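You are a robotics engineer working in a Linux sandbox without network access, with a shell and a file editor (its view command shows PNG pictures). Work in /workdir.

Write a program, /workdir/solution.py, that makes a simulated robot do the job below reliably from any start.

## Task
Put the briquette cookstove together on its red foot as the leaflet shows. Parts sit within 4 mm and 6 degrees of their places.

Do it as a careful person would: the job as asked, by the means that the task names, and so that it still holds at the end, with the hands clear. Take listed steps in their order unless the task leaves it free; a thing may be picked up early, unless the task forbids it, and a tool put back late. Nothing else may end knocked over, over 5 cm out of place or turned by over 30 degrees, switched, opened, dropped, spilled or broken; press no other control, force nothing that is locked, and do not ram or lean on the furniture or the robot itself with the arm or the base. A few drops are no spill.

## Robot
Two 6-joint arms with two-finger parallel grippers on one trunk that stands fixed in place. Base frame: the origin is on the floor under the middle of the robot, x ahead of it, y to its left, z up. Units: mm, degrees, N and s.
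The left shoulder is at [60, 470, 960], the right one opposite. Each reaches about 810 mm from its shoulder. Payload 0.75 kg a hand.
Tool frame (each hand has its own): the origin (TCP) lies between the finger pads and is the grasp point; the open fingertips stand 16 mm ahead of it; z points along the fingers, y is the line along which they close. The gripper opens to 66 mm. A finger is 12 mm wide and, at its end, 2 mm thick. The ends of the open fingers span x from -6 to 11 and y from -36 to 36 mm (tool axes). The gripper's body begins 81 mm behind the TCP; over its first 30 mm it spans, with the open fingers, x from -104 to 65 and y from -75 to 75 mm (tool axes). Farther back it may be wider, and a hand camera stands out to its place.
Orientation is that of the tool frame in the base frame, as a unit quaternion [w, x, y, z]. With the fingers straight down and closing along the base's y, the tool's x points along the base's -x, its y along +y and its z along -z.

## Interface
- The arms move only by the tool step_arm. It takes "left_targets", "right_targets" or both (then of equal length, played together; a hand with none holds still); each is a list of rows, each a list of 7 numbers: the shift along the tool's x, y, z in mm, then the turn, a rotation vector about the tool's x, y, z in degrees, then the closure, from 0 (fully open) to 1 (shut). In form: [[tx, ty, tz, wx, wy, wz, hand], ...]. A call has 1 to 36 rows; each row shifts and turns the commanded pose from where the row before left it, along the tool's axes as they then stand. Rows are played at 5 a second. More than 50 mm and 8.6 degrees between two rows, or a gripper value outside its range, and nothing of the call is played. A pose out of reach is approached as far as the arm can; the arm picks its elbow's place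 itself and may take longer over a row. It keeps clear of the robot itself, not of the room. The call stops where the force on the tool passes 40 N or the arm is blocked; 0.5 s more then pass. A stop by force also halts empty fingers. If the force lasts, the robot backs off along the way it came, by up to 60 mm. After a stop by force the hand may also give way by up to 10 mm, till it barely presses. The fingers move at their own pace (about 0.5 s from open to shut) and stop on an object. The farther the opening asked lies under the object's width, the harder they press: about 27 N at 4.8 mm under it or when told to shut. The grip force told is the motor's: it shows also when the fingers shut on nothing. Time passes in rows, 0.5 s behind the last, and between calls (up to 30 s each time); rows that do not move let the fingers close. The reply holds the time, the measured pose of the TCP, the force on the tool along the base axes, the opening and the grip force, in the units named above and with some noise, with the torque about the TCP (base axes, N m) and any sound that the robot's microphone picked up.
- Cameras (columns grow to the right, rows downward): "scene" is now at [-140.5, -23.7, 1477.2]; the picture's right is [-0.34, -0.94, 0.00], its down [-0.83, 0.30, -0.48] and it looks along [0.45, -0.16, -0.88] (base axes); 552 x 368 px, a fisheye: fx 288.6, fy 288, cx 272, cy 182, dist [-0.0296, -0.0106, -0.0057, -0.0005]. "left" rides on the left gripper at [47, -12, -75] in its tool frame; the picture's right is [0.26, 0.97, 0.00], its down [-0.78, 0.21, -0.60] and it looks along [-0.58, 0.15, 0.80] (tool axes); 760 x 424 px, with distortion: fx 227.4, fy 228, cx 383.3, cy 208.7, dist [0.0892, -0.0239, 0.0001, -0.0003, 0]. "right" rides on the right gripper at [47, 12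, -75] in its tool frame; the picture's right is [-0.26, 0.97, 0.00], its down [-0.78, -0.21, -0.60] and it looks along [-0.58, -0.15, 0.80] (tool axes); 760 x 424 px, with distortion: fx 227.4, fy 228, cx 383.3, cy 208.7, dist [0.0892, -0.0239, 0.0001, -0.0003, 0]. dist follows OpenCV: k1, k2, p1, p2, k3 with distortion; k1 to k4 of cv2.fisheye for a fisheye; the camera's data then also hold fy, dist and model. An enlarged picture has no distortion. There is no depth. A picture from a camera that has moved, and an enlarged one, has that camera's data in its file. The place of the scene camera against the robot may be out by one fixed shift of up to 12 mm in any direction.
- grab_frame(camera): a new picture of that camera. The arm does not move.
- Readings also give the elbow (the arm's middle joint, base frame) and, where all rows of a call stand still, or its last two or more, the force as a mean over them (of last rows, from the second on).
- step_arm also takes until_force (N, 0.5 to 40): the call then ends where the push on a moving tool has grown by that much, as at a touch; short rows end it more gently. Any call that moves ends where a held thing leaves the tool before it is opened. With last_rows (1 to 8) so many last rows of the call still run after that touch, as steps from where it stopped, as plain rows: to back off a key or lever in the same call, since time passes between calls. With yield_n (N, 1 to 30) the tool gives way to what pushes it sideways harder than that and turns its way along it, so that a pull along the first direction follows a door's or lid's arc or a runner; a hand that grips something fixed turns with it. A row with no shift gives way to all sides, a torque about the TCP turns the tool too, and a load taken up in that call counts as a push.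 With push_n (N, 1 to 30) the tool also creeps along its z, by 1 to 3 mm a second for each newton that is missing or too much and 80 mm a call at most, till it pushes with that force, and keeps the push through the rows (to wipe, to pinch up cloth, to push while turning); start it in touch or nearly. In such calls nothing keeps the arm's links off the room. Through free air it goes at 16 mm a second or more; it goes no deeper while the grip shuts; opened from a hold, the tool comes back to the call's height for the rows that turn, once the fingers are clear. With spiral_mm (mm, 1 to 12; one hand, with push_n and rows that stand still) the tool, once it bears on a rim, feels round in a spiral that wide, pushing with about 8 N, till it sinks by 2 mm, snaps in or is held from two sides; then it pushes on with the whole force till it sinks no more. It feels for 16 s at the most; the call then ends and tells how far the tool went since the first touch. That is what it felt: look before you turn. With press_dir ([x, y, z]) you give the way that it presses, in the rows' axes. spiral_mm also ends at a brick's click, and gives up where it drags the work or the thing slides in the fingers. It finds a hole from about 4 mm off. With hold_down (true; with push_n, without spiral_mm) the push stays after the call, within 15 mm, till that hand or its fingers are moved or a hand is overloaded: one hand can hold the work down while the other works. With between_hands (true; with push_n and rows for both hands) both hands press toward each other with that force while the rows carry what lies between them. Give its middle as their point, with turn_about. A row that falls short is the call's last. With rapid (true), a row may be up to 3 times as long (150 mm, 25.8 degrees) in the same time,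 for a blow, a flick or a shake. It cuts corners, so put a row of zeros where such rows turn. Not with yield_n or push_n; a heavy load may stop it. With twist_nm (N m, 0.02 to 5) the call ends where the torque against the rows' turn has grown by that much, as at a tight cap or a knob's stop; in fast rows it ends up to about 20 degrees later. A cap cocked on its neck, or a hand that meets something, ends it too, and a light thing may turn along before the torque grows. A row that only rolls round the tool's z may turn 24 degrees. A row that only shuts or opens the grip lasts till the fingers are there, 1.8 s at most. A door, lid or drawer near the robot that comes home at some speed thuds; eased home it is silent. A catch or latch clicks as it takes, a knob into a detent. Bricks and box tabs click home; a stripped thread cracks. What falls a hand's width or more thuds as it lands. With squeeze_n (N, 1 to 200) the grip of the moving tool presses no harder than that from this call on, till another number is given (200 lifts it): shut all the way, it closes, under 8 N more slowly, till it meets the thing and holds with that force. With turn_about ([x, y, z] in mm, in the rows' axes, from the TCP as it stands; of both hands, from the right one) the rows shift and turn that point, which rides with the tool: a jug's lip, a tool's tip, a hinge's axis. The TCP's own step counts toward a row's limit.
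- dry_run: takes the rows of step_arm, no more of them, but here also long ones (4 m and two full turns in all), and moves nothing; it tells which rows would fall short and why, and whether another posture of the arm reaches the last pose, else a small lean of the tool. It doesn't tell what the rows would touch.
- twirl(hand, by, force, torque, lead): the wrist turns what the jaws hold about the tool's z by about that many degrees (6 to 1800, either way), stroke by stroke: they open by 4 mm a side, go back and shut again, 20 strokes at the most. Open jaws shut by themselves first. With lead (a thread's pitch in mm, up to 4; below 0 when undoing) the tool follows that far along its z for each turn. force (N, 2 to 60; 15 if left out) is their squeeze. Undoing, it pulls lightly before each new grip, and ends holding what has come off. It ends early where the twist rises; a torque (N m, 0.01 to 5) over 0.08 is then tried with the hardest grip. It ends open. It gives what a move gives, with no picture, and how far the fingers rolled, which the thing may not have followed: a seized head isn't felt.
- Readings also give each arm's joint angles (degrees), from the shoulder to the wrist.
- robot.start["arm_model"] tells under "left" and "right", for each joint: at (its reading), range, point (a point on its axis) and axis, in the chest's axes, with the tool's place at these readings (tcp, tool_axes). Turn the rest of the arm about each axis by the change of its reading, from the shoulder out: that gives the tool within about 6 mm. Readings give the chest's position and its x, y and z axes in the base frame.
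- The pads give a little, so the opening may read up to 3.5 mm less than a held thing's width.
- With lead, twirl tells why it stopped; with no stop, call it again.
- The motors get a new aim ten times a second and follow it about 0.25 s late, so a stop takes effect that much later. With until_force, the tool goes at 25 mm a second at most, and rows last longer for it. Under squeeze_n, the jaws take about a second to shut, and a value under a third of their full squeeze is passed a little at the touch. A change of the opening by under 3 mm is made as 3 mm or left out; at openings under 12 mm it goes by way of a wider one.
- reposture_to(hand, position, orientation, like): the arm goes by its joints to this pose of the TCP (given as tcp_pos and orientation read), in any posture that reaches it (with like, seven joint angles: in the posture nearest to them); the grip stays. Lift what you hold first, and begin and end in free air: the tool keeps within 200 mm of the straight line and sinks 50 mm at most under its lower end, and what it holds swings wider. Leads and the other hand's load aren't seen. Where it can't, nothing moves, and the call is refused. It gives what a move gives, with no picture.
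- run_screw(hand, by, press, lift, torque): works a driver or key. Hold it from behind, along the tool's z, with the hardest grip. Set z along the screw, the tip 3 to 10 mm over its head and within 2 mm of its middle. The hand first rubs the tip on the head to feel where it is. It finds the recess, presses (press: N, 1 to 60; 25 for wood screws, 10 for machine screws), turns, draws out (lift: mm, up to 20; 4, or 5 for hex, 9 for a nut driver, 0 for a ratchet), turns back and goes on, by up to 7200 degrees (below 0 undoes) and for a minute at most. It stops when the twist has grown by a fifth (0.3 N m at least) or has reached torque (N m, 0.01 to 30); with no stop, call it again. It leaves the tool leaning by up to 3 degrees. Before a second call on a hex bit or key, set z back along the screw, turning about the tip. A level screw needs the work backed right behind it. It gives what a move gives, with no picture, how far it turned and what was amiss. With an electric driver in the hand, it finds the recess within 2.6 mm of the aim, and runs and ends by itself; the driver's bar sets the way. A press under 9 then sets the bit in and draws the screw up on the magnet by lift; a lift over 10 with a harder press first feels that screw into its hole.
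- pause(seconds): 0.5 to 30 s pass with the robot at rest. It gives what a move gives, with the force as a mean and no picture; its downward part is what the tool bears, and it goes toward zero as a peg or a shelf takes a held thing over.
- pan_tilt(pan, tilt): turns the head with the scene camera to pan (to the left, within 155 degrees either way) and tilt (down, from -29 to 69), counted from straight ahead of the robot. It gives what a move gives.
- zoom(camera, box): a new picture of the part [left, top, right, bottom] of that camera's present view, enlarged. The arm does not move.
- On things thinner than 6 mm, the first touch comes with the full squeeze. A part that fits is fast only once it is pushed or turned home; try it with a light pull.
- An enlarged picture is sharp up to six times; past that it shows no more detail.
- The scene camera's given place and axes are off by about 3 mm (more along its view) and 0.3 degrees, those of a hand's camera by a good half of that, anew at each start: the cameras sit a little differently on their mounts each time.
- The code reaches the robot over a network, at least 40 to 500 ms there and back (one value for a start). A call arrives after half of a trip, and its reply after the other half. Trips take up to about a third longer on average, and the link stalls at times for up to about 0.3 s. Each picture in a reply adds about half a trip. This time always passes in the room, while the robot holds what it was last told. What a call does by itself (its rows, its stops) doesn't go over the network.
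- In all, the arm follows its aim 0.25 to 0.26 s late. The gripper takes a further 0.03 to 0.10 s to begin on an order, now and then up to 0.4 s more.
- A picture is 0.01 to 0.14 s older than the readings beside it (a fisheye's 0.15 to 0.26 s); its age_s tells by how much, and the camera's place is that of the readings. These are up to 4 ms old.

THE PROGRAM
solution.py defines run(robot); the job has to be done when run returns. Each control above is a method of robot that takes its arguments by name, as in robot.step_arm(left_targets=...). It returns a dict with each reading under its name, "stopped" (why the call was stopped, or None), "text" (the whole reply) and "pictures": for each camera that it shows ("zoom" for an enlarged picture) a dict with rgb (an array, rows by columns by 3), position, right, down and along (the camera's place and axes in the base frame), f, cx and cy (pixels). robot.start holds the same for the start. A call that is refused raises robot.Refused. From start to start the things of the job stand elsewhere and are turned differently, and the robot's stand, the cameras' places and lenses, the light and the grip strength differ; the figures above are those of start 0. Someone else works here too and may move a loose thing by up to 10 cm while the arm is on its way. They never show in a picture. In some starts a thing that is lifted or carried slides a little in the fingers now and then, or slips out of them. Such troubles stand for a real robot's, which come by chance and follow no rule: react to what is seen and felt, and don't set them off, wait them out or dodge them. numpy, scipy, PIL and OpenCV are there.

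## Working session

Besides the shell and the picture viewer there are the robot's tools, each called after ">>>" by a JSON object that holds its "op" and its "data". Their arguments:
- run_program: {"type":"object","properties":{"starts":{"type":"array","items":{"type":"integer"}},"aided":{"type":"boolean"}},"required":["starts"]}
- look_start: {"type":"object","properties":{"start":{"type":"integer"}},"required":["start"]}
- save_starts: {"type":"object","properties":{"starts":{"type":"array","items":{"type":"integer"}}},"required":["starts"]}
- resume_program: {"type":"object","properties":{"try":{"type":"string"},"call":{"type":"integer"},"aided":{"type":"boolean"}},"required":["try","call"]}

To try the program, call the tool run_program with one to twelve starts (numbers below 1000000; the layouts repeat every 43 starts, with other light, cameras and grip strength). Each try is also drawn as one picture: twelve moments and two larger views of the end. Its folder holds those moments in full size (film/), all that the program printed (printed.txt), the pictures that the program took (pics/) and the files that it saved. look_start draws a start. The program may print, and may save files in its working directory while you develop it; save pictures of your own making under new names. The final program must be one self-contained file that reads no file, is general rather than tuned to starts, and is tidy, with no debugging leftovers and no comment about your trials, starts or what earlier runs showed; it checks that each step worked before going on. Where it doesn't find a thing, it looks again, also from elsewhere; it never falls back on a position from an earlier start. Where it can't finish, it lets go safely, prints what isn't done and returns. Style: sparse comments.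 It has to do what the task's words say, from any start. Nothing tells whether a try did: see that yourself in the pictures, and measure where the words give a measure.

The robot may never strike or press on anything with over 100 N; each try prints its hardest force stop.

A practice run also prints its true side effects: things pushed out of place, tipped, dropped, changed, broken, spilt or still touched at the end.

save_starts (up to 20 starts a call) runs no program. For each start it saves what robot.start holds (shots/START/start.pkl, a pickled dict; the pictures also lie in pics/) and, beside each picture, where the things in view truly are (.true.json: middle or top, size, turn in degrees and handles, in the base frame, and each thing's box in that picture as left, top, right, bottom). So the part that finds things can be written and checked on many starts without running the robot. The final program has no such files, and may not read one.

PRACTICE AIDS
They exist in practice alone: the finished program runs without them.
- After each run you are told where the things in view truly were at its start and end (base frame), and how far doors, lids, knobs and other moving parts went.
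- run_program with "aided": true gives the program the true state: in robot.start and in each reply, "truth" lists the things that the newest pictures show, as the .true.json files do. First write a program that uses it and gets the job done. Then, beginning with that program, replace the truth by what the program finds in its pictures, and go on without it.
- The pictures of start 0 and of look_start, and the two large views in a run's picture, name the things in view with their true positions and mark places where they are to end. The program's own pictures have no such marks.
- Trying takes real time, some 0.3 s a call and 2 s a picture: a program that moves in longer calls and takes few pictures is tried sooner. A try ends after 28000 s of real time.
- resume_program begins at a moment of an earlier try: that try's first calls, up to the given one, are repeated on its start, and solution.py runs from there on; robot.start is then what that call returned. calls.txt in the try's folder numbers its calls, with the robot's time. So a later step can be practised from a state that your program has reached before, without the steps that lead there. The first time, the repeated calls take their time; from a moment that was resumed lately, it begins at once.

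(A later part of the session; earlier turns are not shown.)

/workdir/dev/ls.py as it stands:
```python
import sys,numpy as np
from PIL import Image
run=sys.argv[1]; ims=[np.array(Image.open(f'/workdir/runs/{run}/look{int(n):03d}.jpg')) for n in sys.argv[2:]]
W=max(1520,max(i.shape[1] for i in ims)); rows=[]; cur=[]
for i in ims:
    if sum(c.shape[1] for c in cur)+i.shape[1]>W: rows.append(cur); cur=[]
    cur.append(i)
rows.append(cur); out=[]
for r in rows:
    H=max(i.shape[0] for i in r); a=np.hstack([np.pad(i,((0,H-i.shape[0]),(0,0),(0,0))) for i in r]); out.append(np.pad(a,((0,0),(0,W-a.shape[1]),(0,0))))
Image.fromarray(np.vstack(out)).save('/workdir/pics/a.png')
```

View /workdir/pics/b.png

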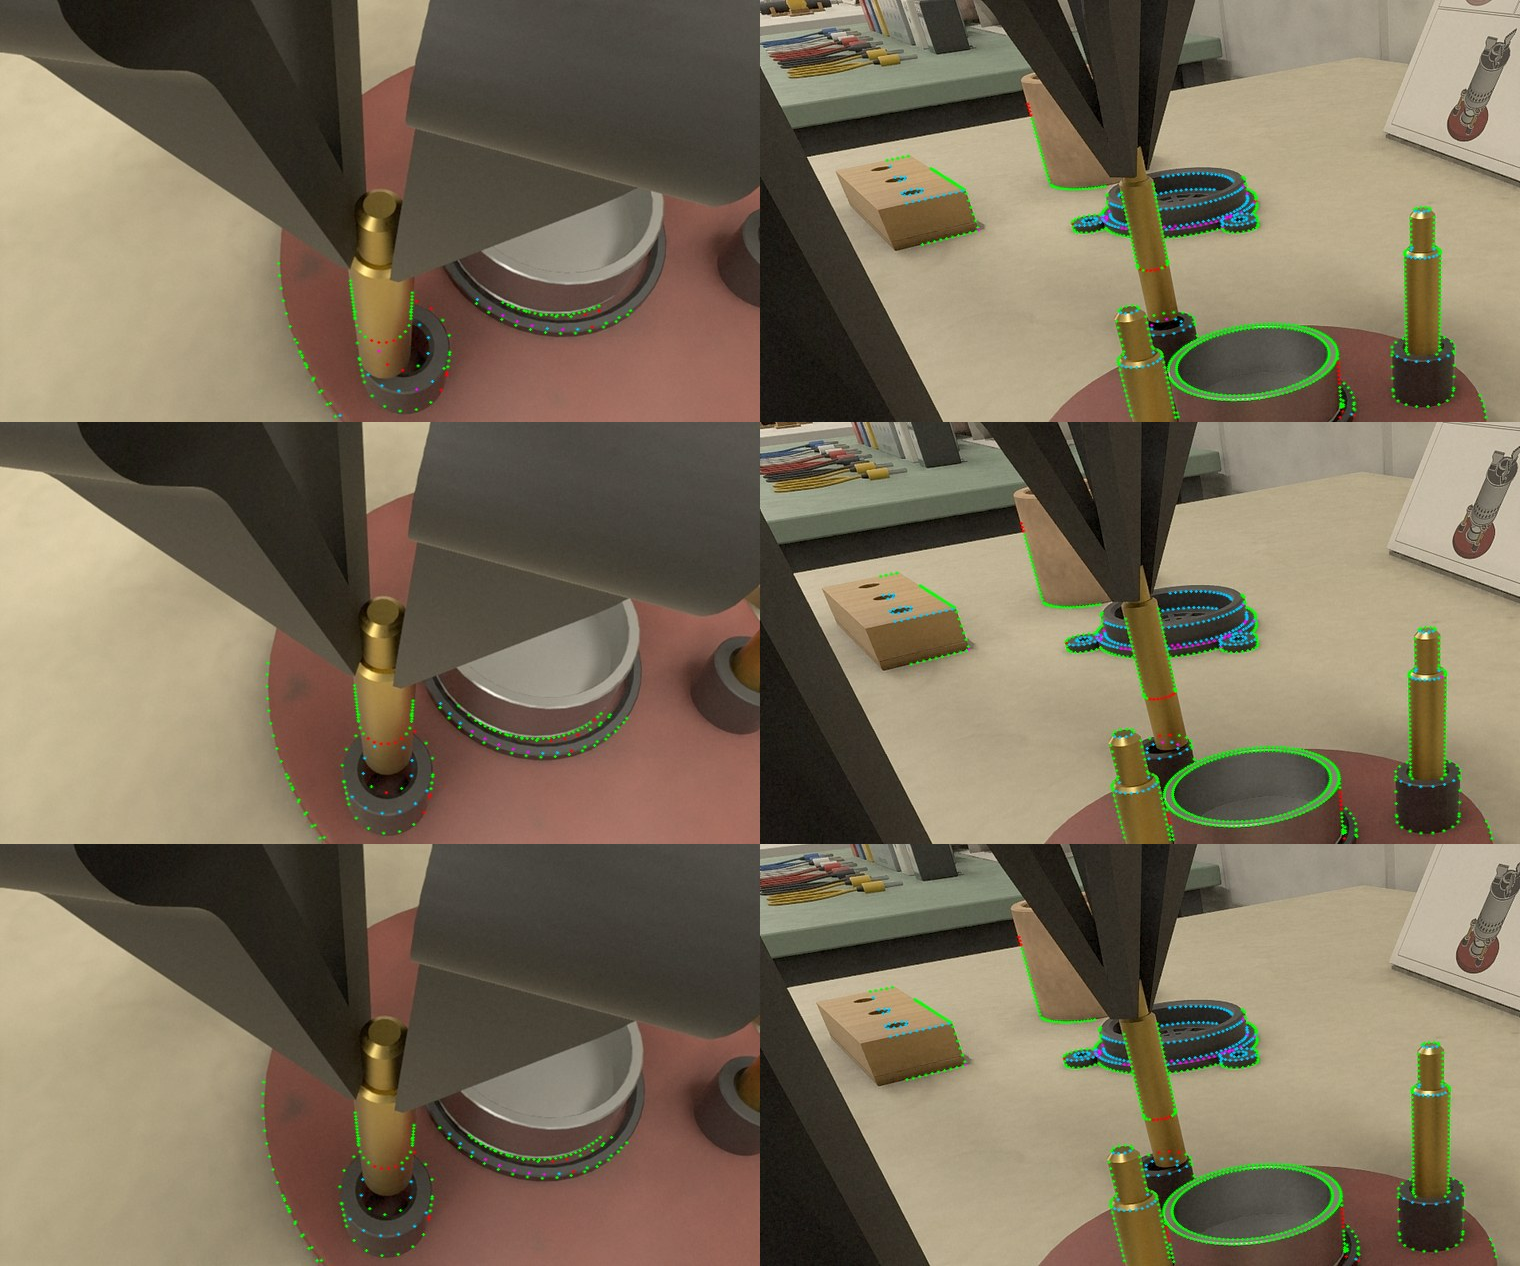

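View /workdir/pics/a.png

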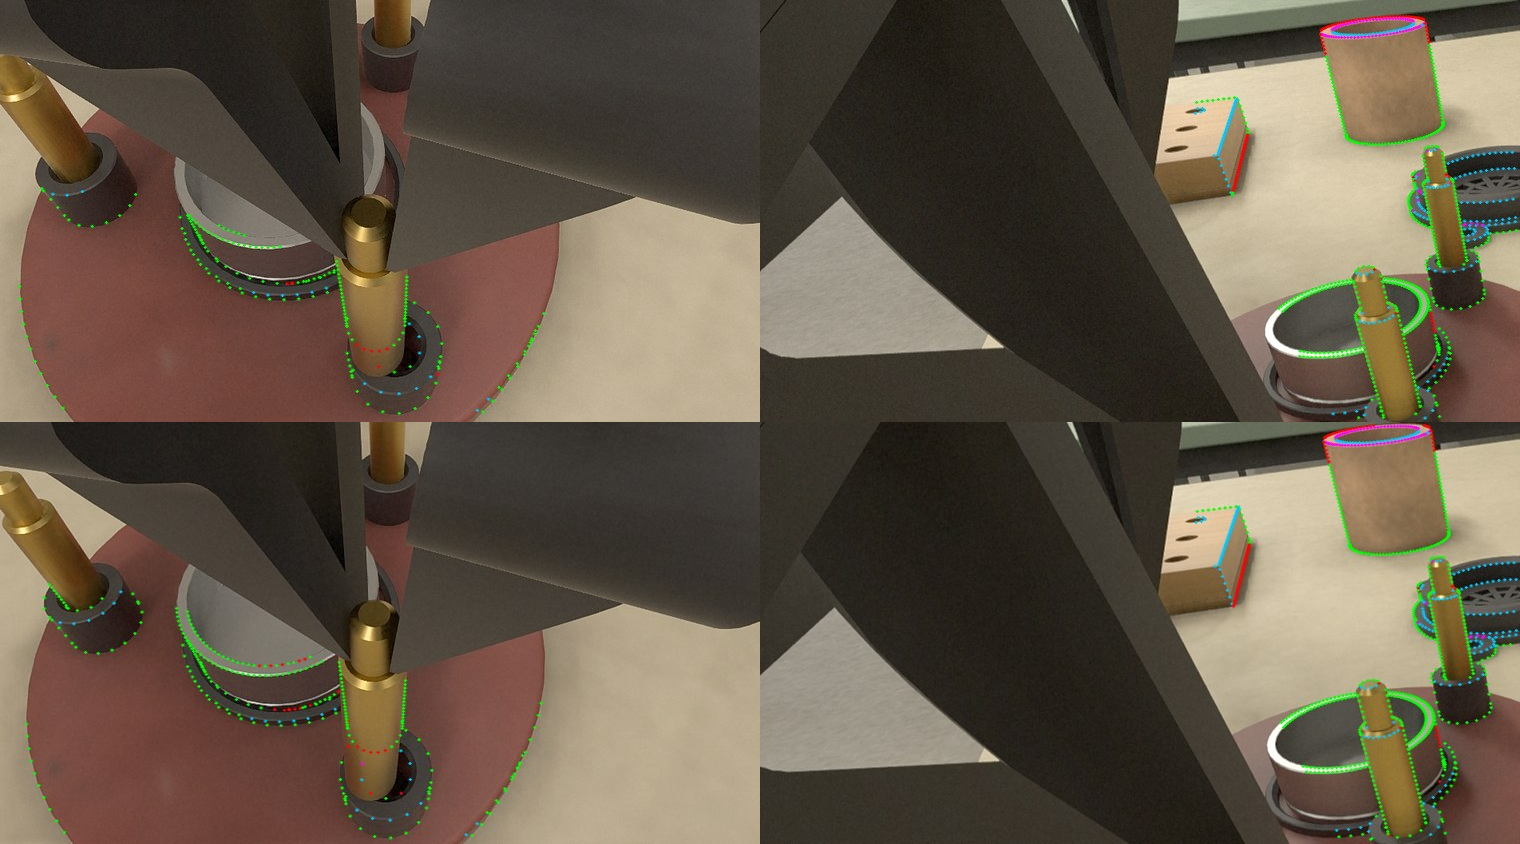

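```bash
cd /workdir && for r in runs/016_start{0,5,6,7,11,14,15,16} runs/019_start*; do echo -n "$(basename $r): "; awk '/ plan /{p=$5; t=$NF} / at grip/{g=$0} / held /{ if (p=="pillar") {s=$0; sub(/.*held /,"",s); printf "t%s %s | ", t, s}}' $r/log.txt; echo; done; python dev/ls.py 019_start8 44 45 46 47 48 49 50 51; grep -n "look04[3-9]\|held\|align" runs/019_start8/log.txt | tail -14 | cut -c1-200
```

```text
016_start0: t27.0 [-0.   0.3  0.9 -0.4 -1.3  0.1] 10.7 | t9.0 [-0.9  0.1  3.2 -0.  -0.7  0. ] 10.7 | t0.0 [-0.9 -0.1 -1.5 -0.7  0.2 -0. ] 10.8 | 
016_start5: t27.0 [-1.6  0.1 -0.6 -0.5 -1.2  0.2] 10.8 | t18.0 [-1.2 -0.  -1.3 -0.4 -1.1  0.1] 10.8 | t9.0 [-1.7  0.2 -0.3 -0.2  0.8  0. ] 10.8 | 
016_start6: t27.0 [-0.4  0.2 -0.3  0.2 -1.6 -0.1] 10.6 | t27.0 [-0.4  0.3 -0.6 -0.4 -0.7  0.1] 10.6 | t0.0 [-1.  -0.1  0.5 -0.3 -0.2  0. ] 10.6 | 
016_start7: t18.0 [-0.9 -0.   0.   0.1  0.9 -0. ] 10.7 | t18.0 [ 0.3 -0.3  0.6  0.2  0.9 -0. ] 10.7 | t0.0 [ 0.5 -0.5 -0.2  0.2  1.6 -0.1] 10.7 | 
016_start11: t27.0 [-0.7  0.2 -0.9 -0.1 -0.6 -0. ] 10.7 | t18.0 [-0.6  0.2 -0.5  0.4 -0.8 -0.1] 10.6 | t0.0 [-0.8  0.1 -1.8  0.6 -0.4  0. ] 10.7 | 
016_start14: t27.0 [-1.   0.3 -1.2 -0.1 -0.2 -0. ] 10.6 | t18.0 [-0.3 -0.1  0.9 -0.2  1.1  0. ] 10.6 | t0.0 [-2.  -0.4  0.2 -0.5 -0.3  0. ] 10.6 | 
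016_start15: t18.0 [ 0.7 -0.2 -0.5  0.6 -0.9 -0.1] 10.6 | t0.0 [-0.2 -0.1 -0.5 -0.2 -0.4 -0. ] 10.6 | t0.0 [-0.2 -0.   2.6  0.1  0.1 -0. ] 10.6 | 
016_start16: t36.0 [ 0.1  0.1 -0.9 -0.4 -0.3  0.1] 10.5 | t18.0 [-1.1  0.3  0.1 -0.1 -0.6  0. ] 10.5 | t9.0 [-0.1  0.2  0.3 -0.3 -0.5  0. ] 10.5 | 
019_start1: t27.0 [-0.6 -1.2 -1.2 -0.4 -0.6  0.2] 10.8 | t18.0 [-1.  -0.7  0.3  0.7  0.3 -0.1] 10.8 | t0.0 [-0.4 -0.7  1.8  1.   0.8 -0. ] 10.7 | 
019_start10: t27.0 [-0.6 -0.8 -0.6  0.2 -0.5  0.1] 10.9 | t18.0 [-0.9 -0.8 -0.2 -0.1 -0.   0.1] 10.9 | t0.0 [-0.5  0.1 -1.6  2.1  0.9  0. ] 10.8 | 
019_start12: t27.0 [-0.6  0.7 -0.5 -0.6 -1.6  0.1] 10.7 | t9.0 [ 0.5  0.3 -1.6 -0.5 -1.   0.1] 10.8 | t0.0 [-1.4 -0.4 -0.2 -0.5 -1.2 -0. ] 10.8 | 
019_start13: t27.0 [ 0.3  0.5 -0.2 -0.8 -0.7  0.2] 10.6 | t18.0 [-1.  -0.4 -1.7  0.3 -0.5 -0. ] 10.6 | t0.0 [ 2.2 -0.4  0.3  0.   2.7 -0.1] 6.7 | 
019_start17: t27.0 [ 0.2 -0.5  0.8 -0.5  0.4  0.2] 10.8 | t9.0 [ 0.8 -0.2 -1.1  0.5  0.3 -0.1] 10.8 | t0.0 [ 0.2  0.  -0.8  0.7  0.6  0. ] 10.8 | 
019_start18: t36.0 [ 0.5  0.1 -1.7 -0.7 -2.3  0.3] 10.7 | t18.0 [-1.3 -0.  -0.8 -0.2 -0.8  0.1] 10.7 | t9.0 [ 0.6  0.1 -2.6  0.4 -0.1 -0. ] 10.7 | 
019_start19: t27.0 [-0.4  0.3 -1.6  0.4  1.6 -0.2] 10.5 | t9.0 [-0.1  0.3 -0.9  0.2  0.7 -0. ] 10.5 | t0.0 [ 1.  -0.1 -0.4 -0.   0.3 -0. ] 10.5 | 
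019_start2: t27.0 [ 0.2 -0.7  1.6 -0.1 -0.6  0.1] 10.6 | t9.0 [-0.6 -0.3 -0.5  1.2  0.3 -0.1] 10.6 | t9.0 [-1.6 -0.4 -0.6  1.   0.2 -0.1] 10.6 | 
019_start3: t27.0 [ 0.6  0.4  1.5  0.1 -1.2 -0.1] 10.6 | t9.0 [-1.   0.  -0.5  0.1 -1.3 -0. ] 10.9 | t0.0 [-1.1 -0.6  0.3 -0.1  1.4 -0. ] 6.7 | 
019_start4: t27.0 [-1.5 -0.1 -0.9 -0.5 -1.3  0.2] 10.8 | t27.0 [-1.2 -0.  -0.9 -0.  -1.6  0. ] 10.8 | t0.0 [-0.7 -0.1 -0.9  0.7 -0.9 -0. ] 10.8 | 
019_start8: t27.0 [-0.8 -0.2 -0.4  0.1 -0.3 -0. ] 10.9 | t18.0 [ 0.5 -0.7  0.5 -0.4 -0.1  0.1] 10.9 | t0.0 [-0.8 -0.2  1.  -0.2  0.2 -0. ] 10.9 | 
019_start9: t18.0 [ 0.5  0.4  1.3  0.7  0.2 -0.2] 10.5 | t9.0 [-1.1  0.2 -1.2 -0.2 -0.8  0. ] 10.8 | t0.0 [-0.5 -0.1 -1.1 -0.  -0.1 -0. ] 10.8 | 
87:199  305 align [-0.6 -0.7 22.3]
97:209  319 align [-0.4  0.4  0.4]
102:219  335    look043 pillar [5.9] |l 0.95/63 d2.1,0.3 all 0.98
103:223  340    look044 pillar [2.1] |l 0.98/65 d0.1,0.2 all 0.98
105:230  350    look045 pillar [6.2] |l 1.00/35 d0.5,0.3 all 1.00
106:230  350 held [-0.8 -0.2  1.  -0.2  0.2 -0. ] 10.9
107:234  360    look046 pillar+foot [2.5, 4.1] |l 0.89/36 d0.8,0.2|r 1.00/49 d0.9,0.1|l 0.97/91 d1.2,0.2|r 0.97/64 d0.2,0.0 all 0.90
108:234  360 align [ 0.7 -0.6 45.6]
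109:238  364    look047 pillar+foot [2.0, 2.5] |l 0.86/36 d0.1,0.0|r 1.00/49 d0.6,0.1|l 0.96/73 d0.5,0.1|r 0.97/59 d0.2,0.0 all 0.93
110:238  364 align [-0.8 -0.2 30.5]
111:243  370    look048 pillar+foot [2.0, 2.5] |l 0.89/36 d0.1,0.1|r 1.00/49 d0.2,0.2|l 0.92/62 d0.3,0.1|r 0.96/53 d0.1,0.0 all 0.95
112:243  370 align [-0.6 -1.1 20.4]
127:259  393    look049 pillar+foot [5.8, 6.1] |l 0.50/4 d3.9,4.4|r 1.00/10 d3.5,4.4|l 0.97/39 d0.3,0.1|r 0.94/51 d0.3,0.1 all 0.95
128:259  393 align [ 1.4  4.7 -2.8]
```

View /workdir/pics/a.png

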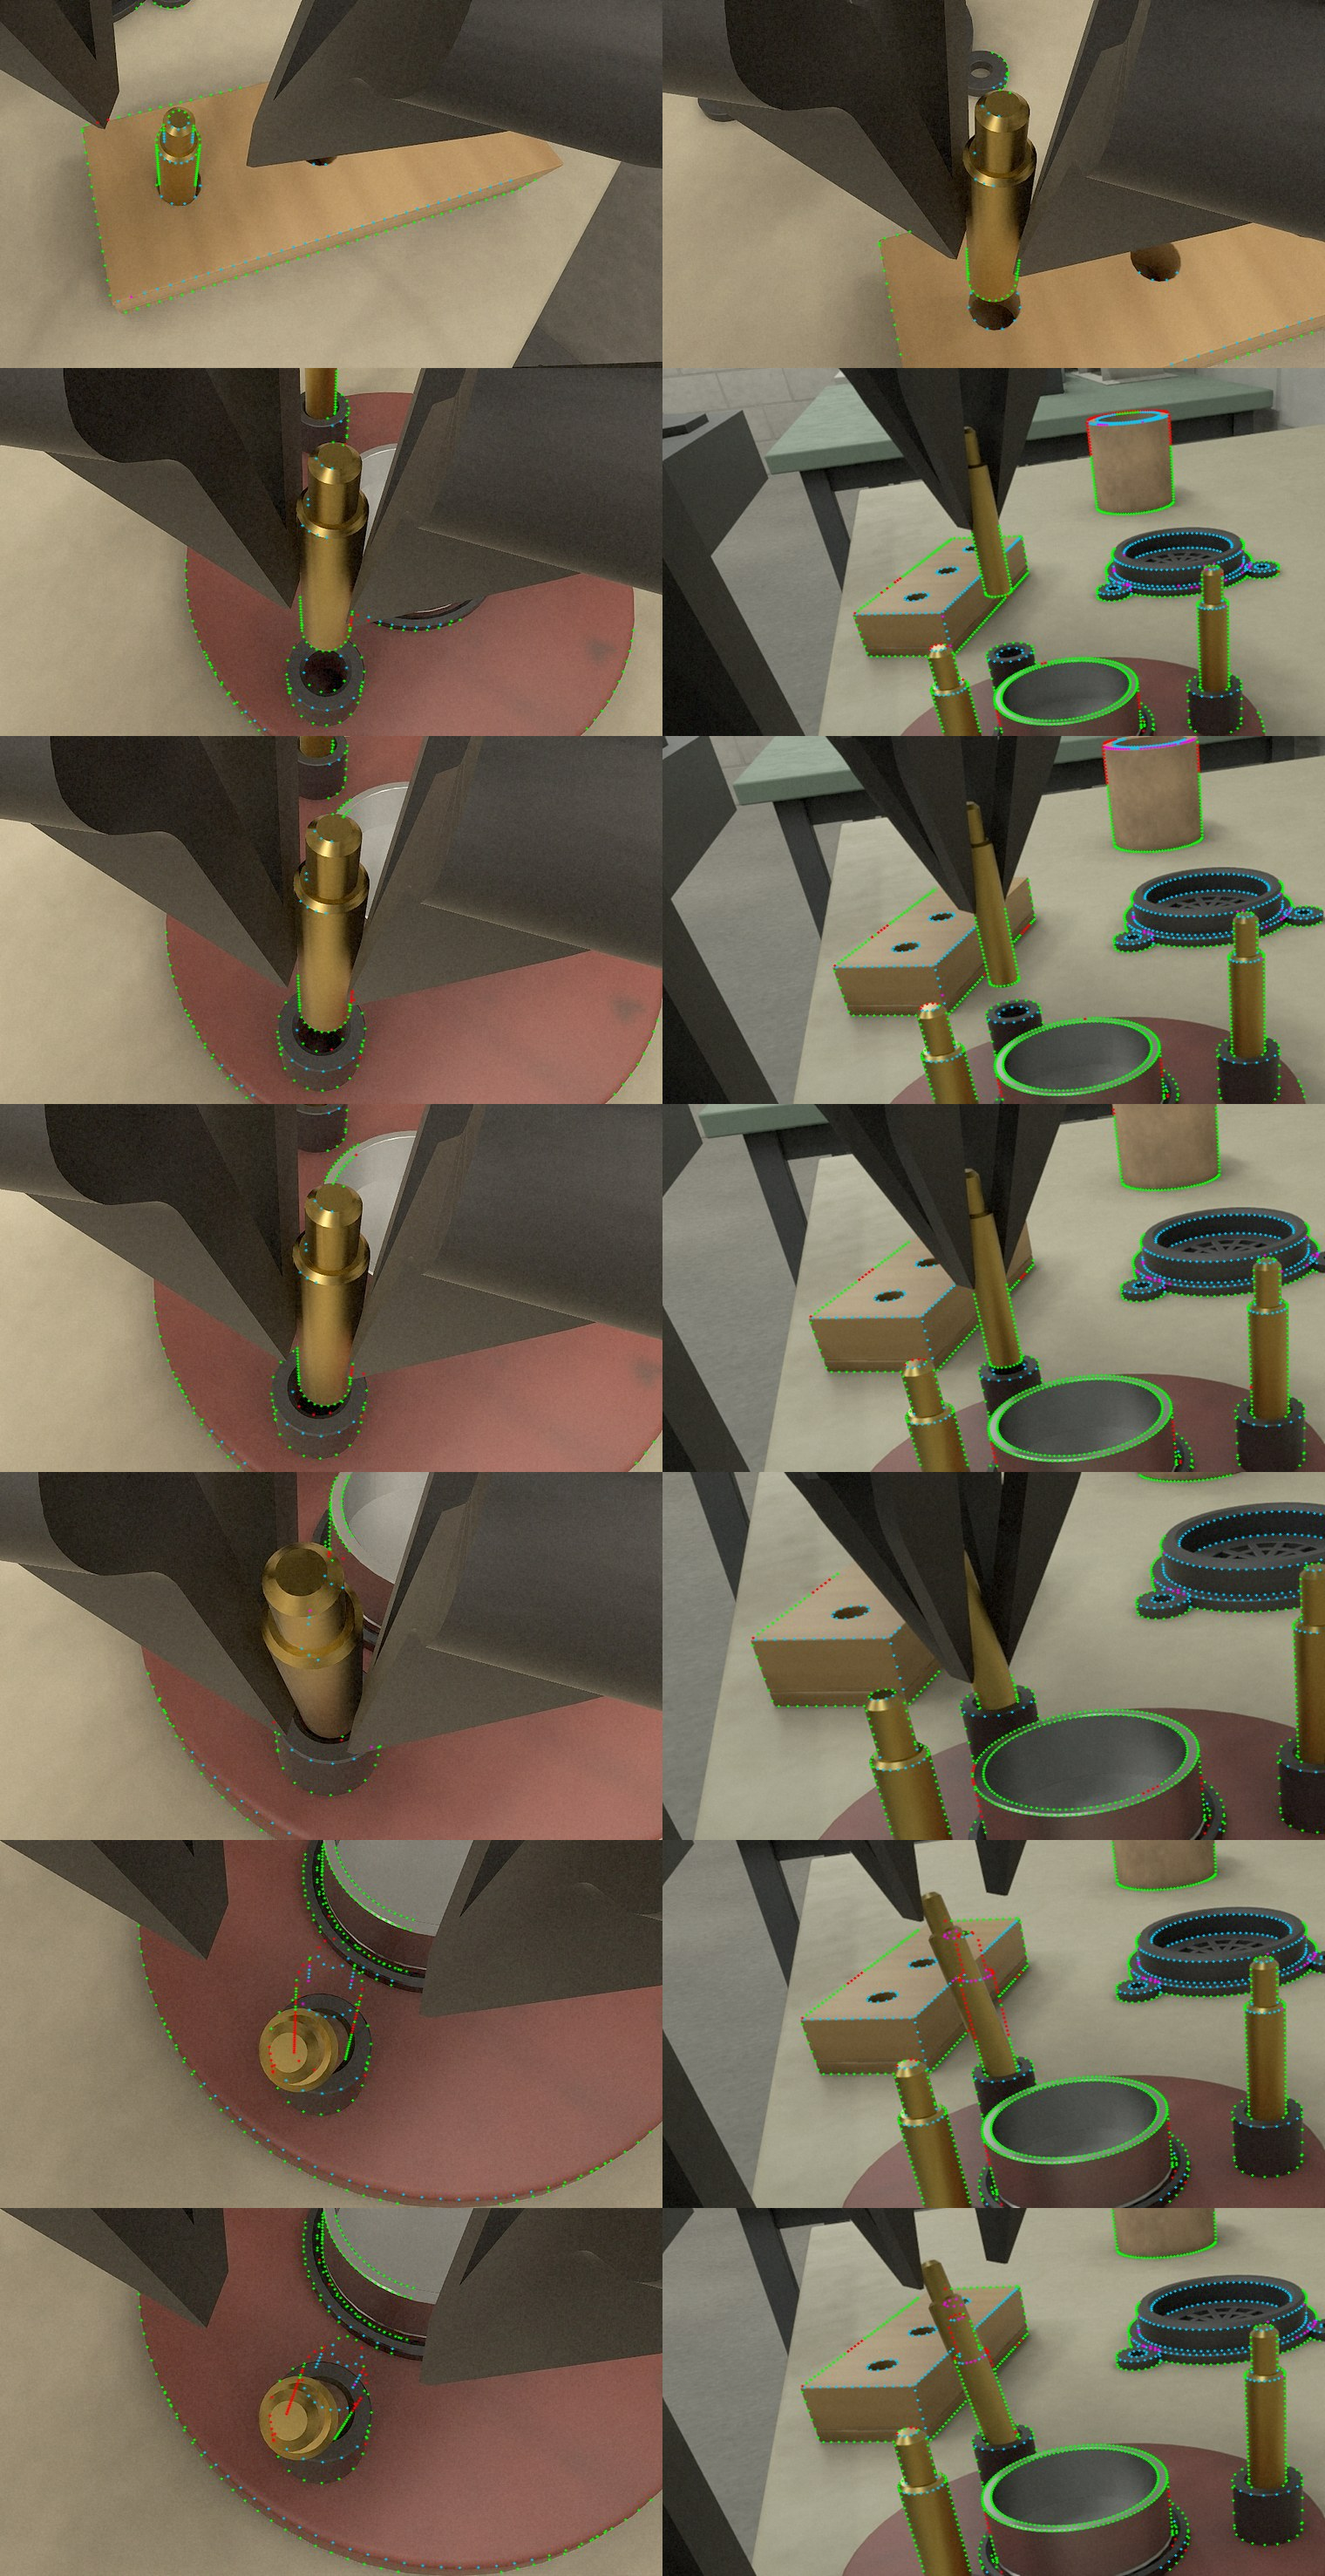

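```bash
cd /workdir && cat > dev/ls.py <<'EOF'
import sys,numpy as np,cv2,os
from PIL import Image
run=sys.argv[1]; S=float(os.environ.get('S',.66))
ims=[np.array(Image.open(f'/workdir/runs/{run}/look{int(n):03d}.jpg' if n.isdigit() else f'/workdir/runs/{run}/{n}').convert('RGB')) for n in sys.argv[2:]]
W=max(1520,max(i.shape[1] for i in ims)); rows=[]; cur=[]
for i in ims:
    if sum(c.shape[1] for c in cur)+i.shape[1]>W: rows.append(cur); cur=[]
    cur.append(i)
rows.append(cur); out=[]
for r in rows:
    H=max(i.shape[0] for i in r); a=np.hstack([np.pad(i,((0,H-i.shape[0]),(0,0),(0,0))) for i in r]); out.append(np.pad(a,((0,0),(0,W-a.shape[1]),(0,0))))
Image.fromarray(cv2.resize(np.vstack(out),None,fx=S,fy=S,interpolation=cv2.INTER_AREA)).save('/workdir/pics/a.png')
EOF
grep -n "plan\|held\|released\|TROUBLE" runs/019_start17/log.txt | cut -c1-150; sed -n '/^66[0-9] /,/^69[0-9] /p' runs/019_start17/log.txt | cut -c1-170| head -20; grep -B12 -m1 "left the tool" runs/019_start17/log.txt | cut -c1-170; python dev/ls.py 019_start17 48 49 63
```

```text
5: 22   30 TROUBLE the foot is not seen where it should be
66:125  154 plan left cup 2.62 width 58 low 7 tilt 18.0
71:141  185 held [-0.3 -0.5 -0.4  0.1  0.2  0. ] 57.0
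116:216  281 TROUBLE the cup does not go into its place
165:297  395 TROUBLE the cup does not go into its place
215:383  516 TROUBLE the cup does not go into its place
260:465  628 TROUBLE the cup does not go into its place
280:507  696 released cup [ 0.8  0.1  0.1  0.1 -0.4 -0.4] 0.96
281:510  696 plan left pillar 0.89 width 12 low 30 tilt 27.0
286:523  722 held [ 0.2 -0.5  0.8 -0.5  0.4  0.2] 10.8
304:551  762 released pillar [ 0.1 -0.2  0.1 -0.  -0.1  0.1] 0.97
305:554  762 plan left pillar 0.27 width 12 low 30 tilt 9.0
310:568  787 held [ 0.8 -0.2 -1.1  0.5  0.3 -0.1] 10.8
337:612  845 released pillar [-0.1 -0.2  0.1 -0.3  0.2  0. ] 0.98
338:615  845 plan left pillar 0.03 width 12 low 30 tilt 0.0
343:628  868 held [ 0.2  0.  -0.8  0.7  0.6  0. ] 10.8
363:659  917 released pillar [ 0.4 -0.1  0.1 -0.2 -0.3 -0.4] 0.95
364:662  917 plan left grate 1.21 width 8.3 low 7.5 tilt 18.0
369:673  939 TROUBLE the left arm was stopped in row 7 (left hand): the force on the tool passed its limit at 40 N (the readings are from after the st
371:677  946 TROUBLE the left arm was stopped in row 4 (left hand): the force on the tool passed its limit at 40 N (the readings are from after the st
374:680  950 TROUBLE the left arm was stopped in row 4 (left hand): the force on the tool passed its limit at 40 N (the readings are from after the st
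393:716 1010 released grate [-0.  -0.1 -0.   0.1 -0.1  0.3] 0.92
394:719 1010 plan left liner 0.4 width 8 low 52 tilt 9.0
399:733 1038 held [ 0.7 -0.  -1.   0.2  0.2  0.5] 8.1
417:760 1074 released liner [ 0.1 -0.7 -0.3 -0.  -0.   6.5] 0.9
418:763 1074 plan right jacket 1.68 width 3 low 77 tilt 0.0
424:776 1098 held [ 1.5  0.3  0.1  0.4  0.  -0.6] 2.8
441:814 1161 released jacket [ 0.7  0.4  0.3 -0.  -0.   0.5] 0.92
442:817 1161 plan right ring 0.44 width 44 low 18 tilt 18.0
447:829 1185 held [ 0.2  0.2 -0.5 -0.2 -0.1  0.1] 43.7
468:856 1238 released ring [ 0.4 -0.1 -0.2  0.1  0.2  0.2] 0.89
469:859 1238 plan right rest 1.28 width 6 low 24 tilt 27.0
474:872 1262 held [-1.9  0.1 -0.4  0.3  0.4 -0.5] 5.0
490:898 1304 released rest [ 0.3 -0.2  0.  -0.2 -0.1  0.2] 0.99
491:901 1304 plan right rest 1.59 width 42 low 28 tilt 9.0
495:911 1324 STOPPED stopped in row 5 (right hand): the held thing left the tool; the commanded pose is now the measured one
496:911 1324 TROUBLE the right arm was stopped in row 5 (right hand): the held thing left the tool; the commanded pose is now the measured one
662  917 plan left grate 1.21 width 8.3 low 7.5 tilt 18.0
664  925    look129 grate [6.3] |l 1.00/83 d1.4,0.2 all 1.00
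668  929    look130 grate [1.7] |l 1.00/69 d0.3,0.1 all 1.00
670  933 at grip [-0.8 -0.2  1.3]
673  939 STOPPED stopped in row 7 (left hand): the force on the tool passed its limit at 40 N (the readings are from after the stop); the commanded pose is now the measur
673  939 TROUBLE the left arm was stopped in row 7 (left hand): the force on the tool passed its limit at 40 N (the readings are from after the stop); the commanded pose 
677  946 STOPPED stopped in row 4 (left hand): the force on the tool passed its limit at 40 N (the readings are from after the stop); the commanded pose is now the measur
677  946 TROUBLE the left arm was stopped in row 4 (left hand): the force on the tool passed its limit at 40 N (the readings are from after the stop); the commanded pose 
679  947    look131 grate [9.3] |l 0.98/58 d2.2,4.0 all 0.98
680  950 STOPPED stopped in row 4 (left hand): the force on the tool passed its limit at 40 N (the readings are from after the stop); the commanded pose is now the measur
680  950 TROUBLE the left arm was stopped in row 4 (left hand): the force on the tool passed its limit at 40 N (the readings are from after the stop); the commanded pose 
684  954    look132 grate [1.3] |l 0.66/59 d0.2,0.2 all 0.66
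684  954    look133 grate [23.3] |l 0.96/71 d0.4,10.0 all 0.96
696  988    look134 grate+foot [2.0, 4.4] |l 0.97/69 d0.2,0.9|r 0.85/88 d1.5,1.3|l 0.88/25 d0.5,0.4|r 0.94/135 d1.3,0.2 all 0.94
889 1295    down [-0.1 -0.2  5.5] [1.7 3.6 2.3]
890 1296    down [-0.1 -0.3  2.6] [-0.4  1.   2. ]
891 1298    down [-0.2  0.3  0.7] [1.2 1.6 5.4]
893 1298    look184 rest+ring [5.0, 5.2] |r 0.96/25 d0.5,0.8|l 0.99/82 d1.0,0.8|r 1.00/44 d0.5,0.2|l 0.99/73 d0.5,0.2 all 0.99
893 1298 align [-0.   0.6  0.1]
898 1304    look185 rest [3.4, 3.0] |r 0.99/116 d0.6,0.4|l 0.98/146 d0.3,0.4 all 0.99
898 1304    look186 rest [5.0, 4.8] |r 0.99/117 d1.0,1.2|l 0.99/146 d0.3,1.2 all 1.00
898 1304 released rest [ 0.3 -0.2  0.  -0.2 -0.1  0.2] 0.99
901 1304 plan right rest 1.59 width 42 low 28 tilt 9.0
903 1312    look187 rest [5.4] |r 0.99/125 d1.9,0.2 all 0.98
906 1316    look188 rest [1.3] |r 1.00/123 d0.2,0.0 all 0.99
909 1320 at grip [-0.   0.2  0.1]
911 1324 STOPPED stopped in row 5 (right hand): the held thing left the tool; the commanded pose is now the measured one
```

View /workdir/pics/a.png

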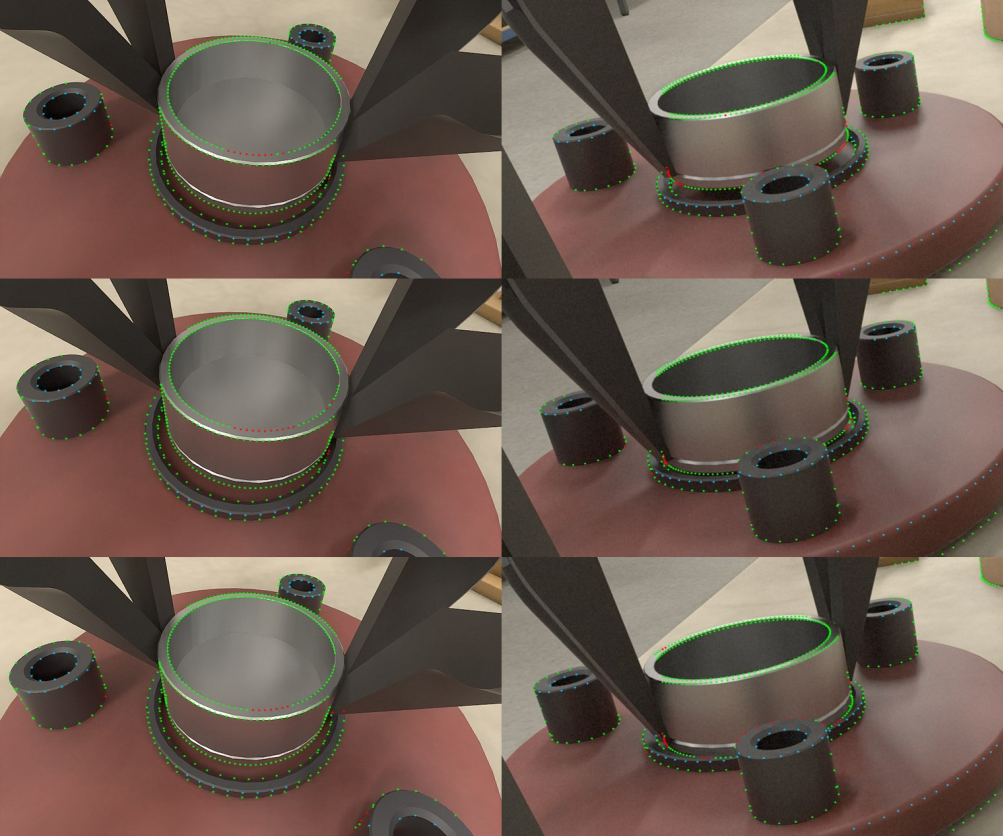

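```bash
cd /workdir && sed -n 66,116p runs/019_start17/log.txt | cut -c1-150; grep -B22 -m1 "TROUBLE" runs/019_start10/log.txt | cut -c1-150
```

```text
125  154 plan left cup 2.62 width 58 low 7 tilt 18.0
128  168    look034 cup [26.2] |l 0.96/285 d21.6,2.5 all 0.94
131  172    look035 cup [1.8] |l 0.99/309 d0.6,0.1 all 0.99
138  182 at grip [ 0.3 -1.3 -0.2]
141  185    look036 cup [6.1] |l 0.95/256 d1.5,0.4 all 0.96
141  185 held [-0.3 -0.5 -0.4  0.1  0.2  0. ] 57.0
147  203    look037 cup+foot [1.9, 6.2] |l 0.92/256 d0.2,0.8|r 1.00/227 d4.0,1.4|l 0.98/118 d1.8,0.3|r 0.97/184 d3.2,0.6 all 0.97
147  203 align [-2.4  2.3 28.1]
151  207    look038 cup+foot [1.8, 2.4] |l 0.95/257 d0.1,0.1|r 0.89/235 d0.1,0.1|l 0.98/114 d0.2,0.1|r 0.95/151 d0.1,0.0 all 0.94
151  207 align [-1.4  0.2 16.4]
156  212    look039 cup+foot [1.8, 2.4] |l 0.96/257 d0.0,0.0|r 0.92/226 d0.2,0.2|l 0.96/115 d0.2,0.1|r 0.92/106 d0.0,0.0 all 0.94
156  212 align [-0.8 -0.5  5.7]
157  214    down [ 0.1 -0.7  4.1] [ 0.5 -0.9  7.7]
158  215    down [ 1.1 -1.8  3.9] [ 3.2 -3.7 11.4]
160  219    wiggled
160  219    down [ 0.8 -1.5  3.6] [ 2.7 -2.2  9.8]
162  219    look040 cup+foot [4.9, 5.1] |l 0.95/259 d0.0,0.1|r 0.95/225 d0.2,0.0|l 0.97/116 d0.3,0.1|r 0.91/100 d0.1,0.0 all 0.95
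162  219 align [-0.  -2.   3.9]
167  224    look041 cup+foot [2.1, 2.7] |l 0.94/259 d0.1,0.1|r 0.89/230 d0.2,0.1|l 0.98/115 d0.2,0.0|r 0.95/151 d0.0,0.0 all 0.94
167  224 align [-1.2 -0.6 16.8]
171  228    look042 cup+foot [2.1, 2.6] |l 0.96/257 d0.1,0.1|r 0.92/225 d0.3,0.1|l 0.97/115 d0.2,0.1|r 0.93/109 d0.1,0.0 all 0.95
171  228 align [ 0.  -0.4  7.6]
172  230    down [0.3 0.3 4.2] [-6.1  8.7  2.5]
173  232    down [ 2.2 -1.8  3.4] [ 1.3 -1.8  4.5]
174  233    down [ 2.4 -1.5  3.1] [-0.3  1.9  6. ]
176  237    wiggled
176  237    down [ 2.1 -1.   3.1] [ 3.6 -1.6  9.6]
178  237    look043 cup+foot [5.1, 5.3] |l 0.96/258 d0.2,0.1|r 0.94/215 d0.9,0.1|l 0.99/118 d0.4,0.1|r 0.87/100 d0.4,0.0 all 0.95
178  237 align [ 1.8 -1.6  3. ]
185  244    look044 cup+foot [2.3, 3.1] |l 0.95/258 d0.1,0.1|r 0.89/232 d0.3,0.1|l 0.99/112 d0.1,0.1|r 0.92/131 d0.1,0.0 all 0.94
185  244 align [-2.3  0.2 13.6]
190  249    look045 cup+foot [2.3, 2.9] |l 0.96/257 d0.0,0.1|r 0.92/225 d0.2,0.1|l 0.97/114 d0.3,0.0|r 0.94/113 d0.2,0.0 all 0.95
190  249 align [-0.9 -0.7  7.1]
191  252    down [ 0.1 -0.8  5.1] [-0.2 -0.2  2.7]
192  253    down [-0.1 -0.7  4.1] [-3.4  3.8  4.6]
193  254    down [ 0.7 -1.6  3.8] [-7.9 11.1  4.9]
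195  258    wiggled
195  258    down [ 1.8 -2.5  4.2] [ 4.1 -4.7 14.6]
197  258    look046 cup+foot [5.3, 5.5] |l 0.96/259 d0.1,0.1|r 0.96/223 d0.3,0.1|l 0.96/122 d0.4,0.0|r 0.92/100 d0.1,0.0 all 0.95
197  258 align [ 0.9 -3.4  4.3]
202  263    look047 cup+foot [2.6, 3.1] |l 0.95/259 d0.0,0.0|r 0.89/229 d0.1,0.1|l 0.99/117 d0.2,0.1|r 0.95/151 d0.2,0.0 all 0.94
202  263 align [-0.4 -0.9 16. ]
208  269    look048 cup+foot [2.6, 3.2] |l 0.97/258 d0.1,0.1|r 0.91/225 d0.2,0.1|l 0.97/117 d0.1,0.1|r 0.98/111 d0.1,0.0 all 0.95
208  269 align [-0.2 -0.6  7.2]
209  272    down [ 0.4 -0.5  4.4] [ 0.  -0.6  2.4]
210  273    down [ 0.7 -1.1  4. ] [ 3.4 -3.9  9.3]
212  277    wiggled
212  277    down [ 1.5 -1.8  4. ] [ 3.8 -4.7 12.2]
214  277    look049 cup+foot [5.4, 5.6] |l 0.95/259 d0.0,0.0|r 0.95/222 d0.1,0.0|l 0.96/120 d0.2,0.0|r 0.95/103 d0.2,0.0 all 0.95
214  277 align [ 0.7 -2.3  4.3]
216  281 TROUBLE the cup does not go into its place
 52   61 plan right cup 3.87 width 58 low 7 tilt 36.0
 54   66    look009 cup [5.9] |r 0.97/294 d1.9,0.3 all 0.97
 57   69    look010 cup [1.6] |r 0.97/313 d0.4,0.1 all 0.97
 60   73 at grip [-0.5  1.4  0.1]
 64   78    look011 cup [5.9] |r 1.00/249 d1.4,0.6 all 1.00
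 64   78 held [ 0.8 -0.3 -0.8  0.1  1.1  0. ] 56.3
 69   97    look012 cup+foot [1.9, 28.6] |r 0.94/248 d0.1,0.2|l 0.97/104 d13.0,6.3|r 0.98/122 d1.3,0.5|l 0.84/211 d13.4,6.3 all 0.92
 69   97 align [ 4.3  1.5 38.8]
 75  103    look013 cup+foot [1.9, 2.8] |r 0.91/247 d0.1,0.1|l 0.99/231 d0.5,0.3|r 0.86/108 d0.2,0.3|l 0.94/130 d0.7,0.4 all 0.94
 75  103 align [ 0.3  1.6 16. ]
 79  106    look014 cup+foot [1.9, 2.4] |r 0.93/246 d0.2,0.2|l 0.98/241 d0.3,0.3|r 0.89/93 d0.3,0.0|l 1.00/99 d0.1,0.2 all 0.95
 79  106 align [0.3 1.2 6.2]
 80  108    down [ 0.2 -0.2  2.3] [-9.6 -8.9  5. ]
 81  110    down [-0.2  0.1  2.3] [-15.7 -14.8   7.5]
 82  111    down [-1.4  0.8  0.9] [-11.7 -11.9  10.9]
 83  112    down [-0.7  1.1  0.9] [-18.9 -17.3  11.3]
 84  113    down [-0.5  1.2  0.8] [-1.3 -4.5 12.1]
 86  113    look015 cup+foot [5.0, 5.2] |r 0.93/229 d0.9,2.8|l 0.99/173 d0.6,2.6|r 0.87/91 d1.1,0.2|l 1.00/95 d0.8,0.2 all 0.95
 86  113 align [0.3 2.4 1.2]
 91  119    look016 cup [3.5, 3.1] |r 0.92/276 d4.5,4.5|l 0.94/283 d4.8,4.4 all 0.94
 91  119    look017 cup [5.2, 5.0] |r 0.92/285 d2.0,3.4|l 0.94/283 d2.4,3.5 all 0.94
 91  119 released cup [ 3.8 -1.6  2.  -1.8 -3.9  0.2] 0.94
 91  119 TROUBLE the cup does not sit right
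```

```bash
cd /workdir && python dev/ls.py 019_start17 130 131 132 133 187 188; sed -n '668,686p' runs/019_start17/calls.txt | tr '\n' ';'; tail -40 runs/019_start17/log.txt | grep "left \|right "; ls runs/019_start17/pics | tail -12; cat runs/019_start17/printed.txt
```

```text
668 929.6 s zoom;669 931.3 s step_arm;670 932.7 s step_arm;671 934.3 s step_arm;672 936.5 s step_arm;673 938.6 s step_arm;674 939.9 s step_arm;675 942.1 s step_arm;676 944.3 s step_arm;677 946.1 s step_arm;678 947.4 s step_arm;679 947.7 s zoom;680 949.6 s step_arm;681 950.9 s step_arm;682 953.1 s step_arm;683 954.5 s step_arm;684 954.8 s zoom;685 963.3 s step_arm;686 964.3 s step_arm;911 1324 STOPPED stopped in row 5 (right hand): the held thing left the tool; the commanded pose is now the measured one
911 1324 TROUBLE the right arm was stopped in row 5 (right hand): the held thing left the tool; the commanded pose is now the measured one
921 1339 left [-0.6  0.3 -0.2  1.3 -0.5  1.  18.2 -4.3  3.5] [ 0.2  1.9 -1.7  0.1  0.3  0.1] [-1.1  0.4 -1.8  1.   2.1 -1.7]
921 1339 right [ 0.7  0.1 -0.1 -3.6  1.7  2.9 20.3 -2.1  0.7] [-0.9 -0.  -3.2 -0.2 -0.1  0.1] [ 0.1  0.3 -0.2 -0.5 -0.   0.3]
961_zoom.json
961_zoom.png
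964_zoom.json
964_zoom.png
977_scene.json
977_scene.png
978_zoom.json
978_zoom.png
979_zoom.json
979_zoom.png
980_zoom.json
980_zoom.png
EXC KeyError: 'rest'
```

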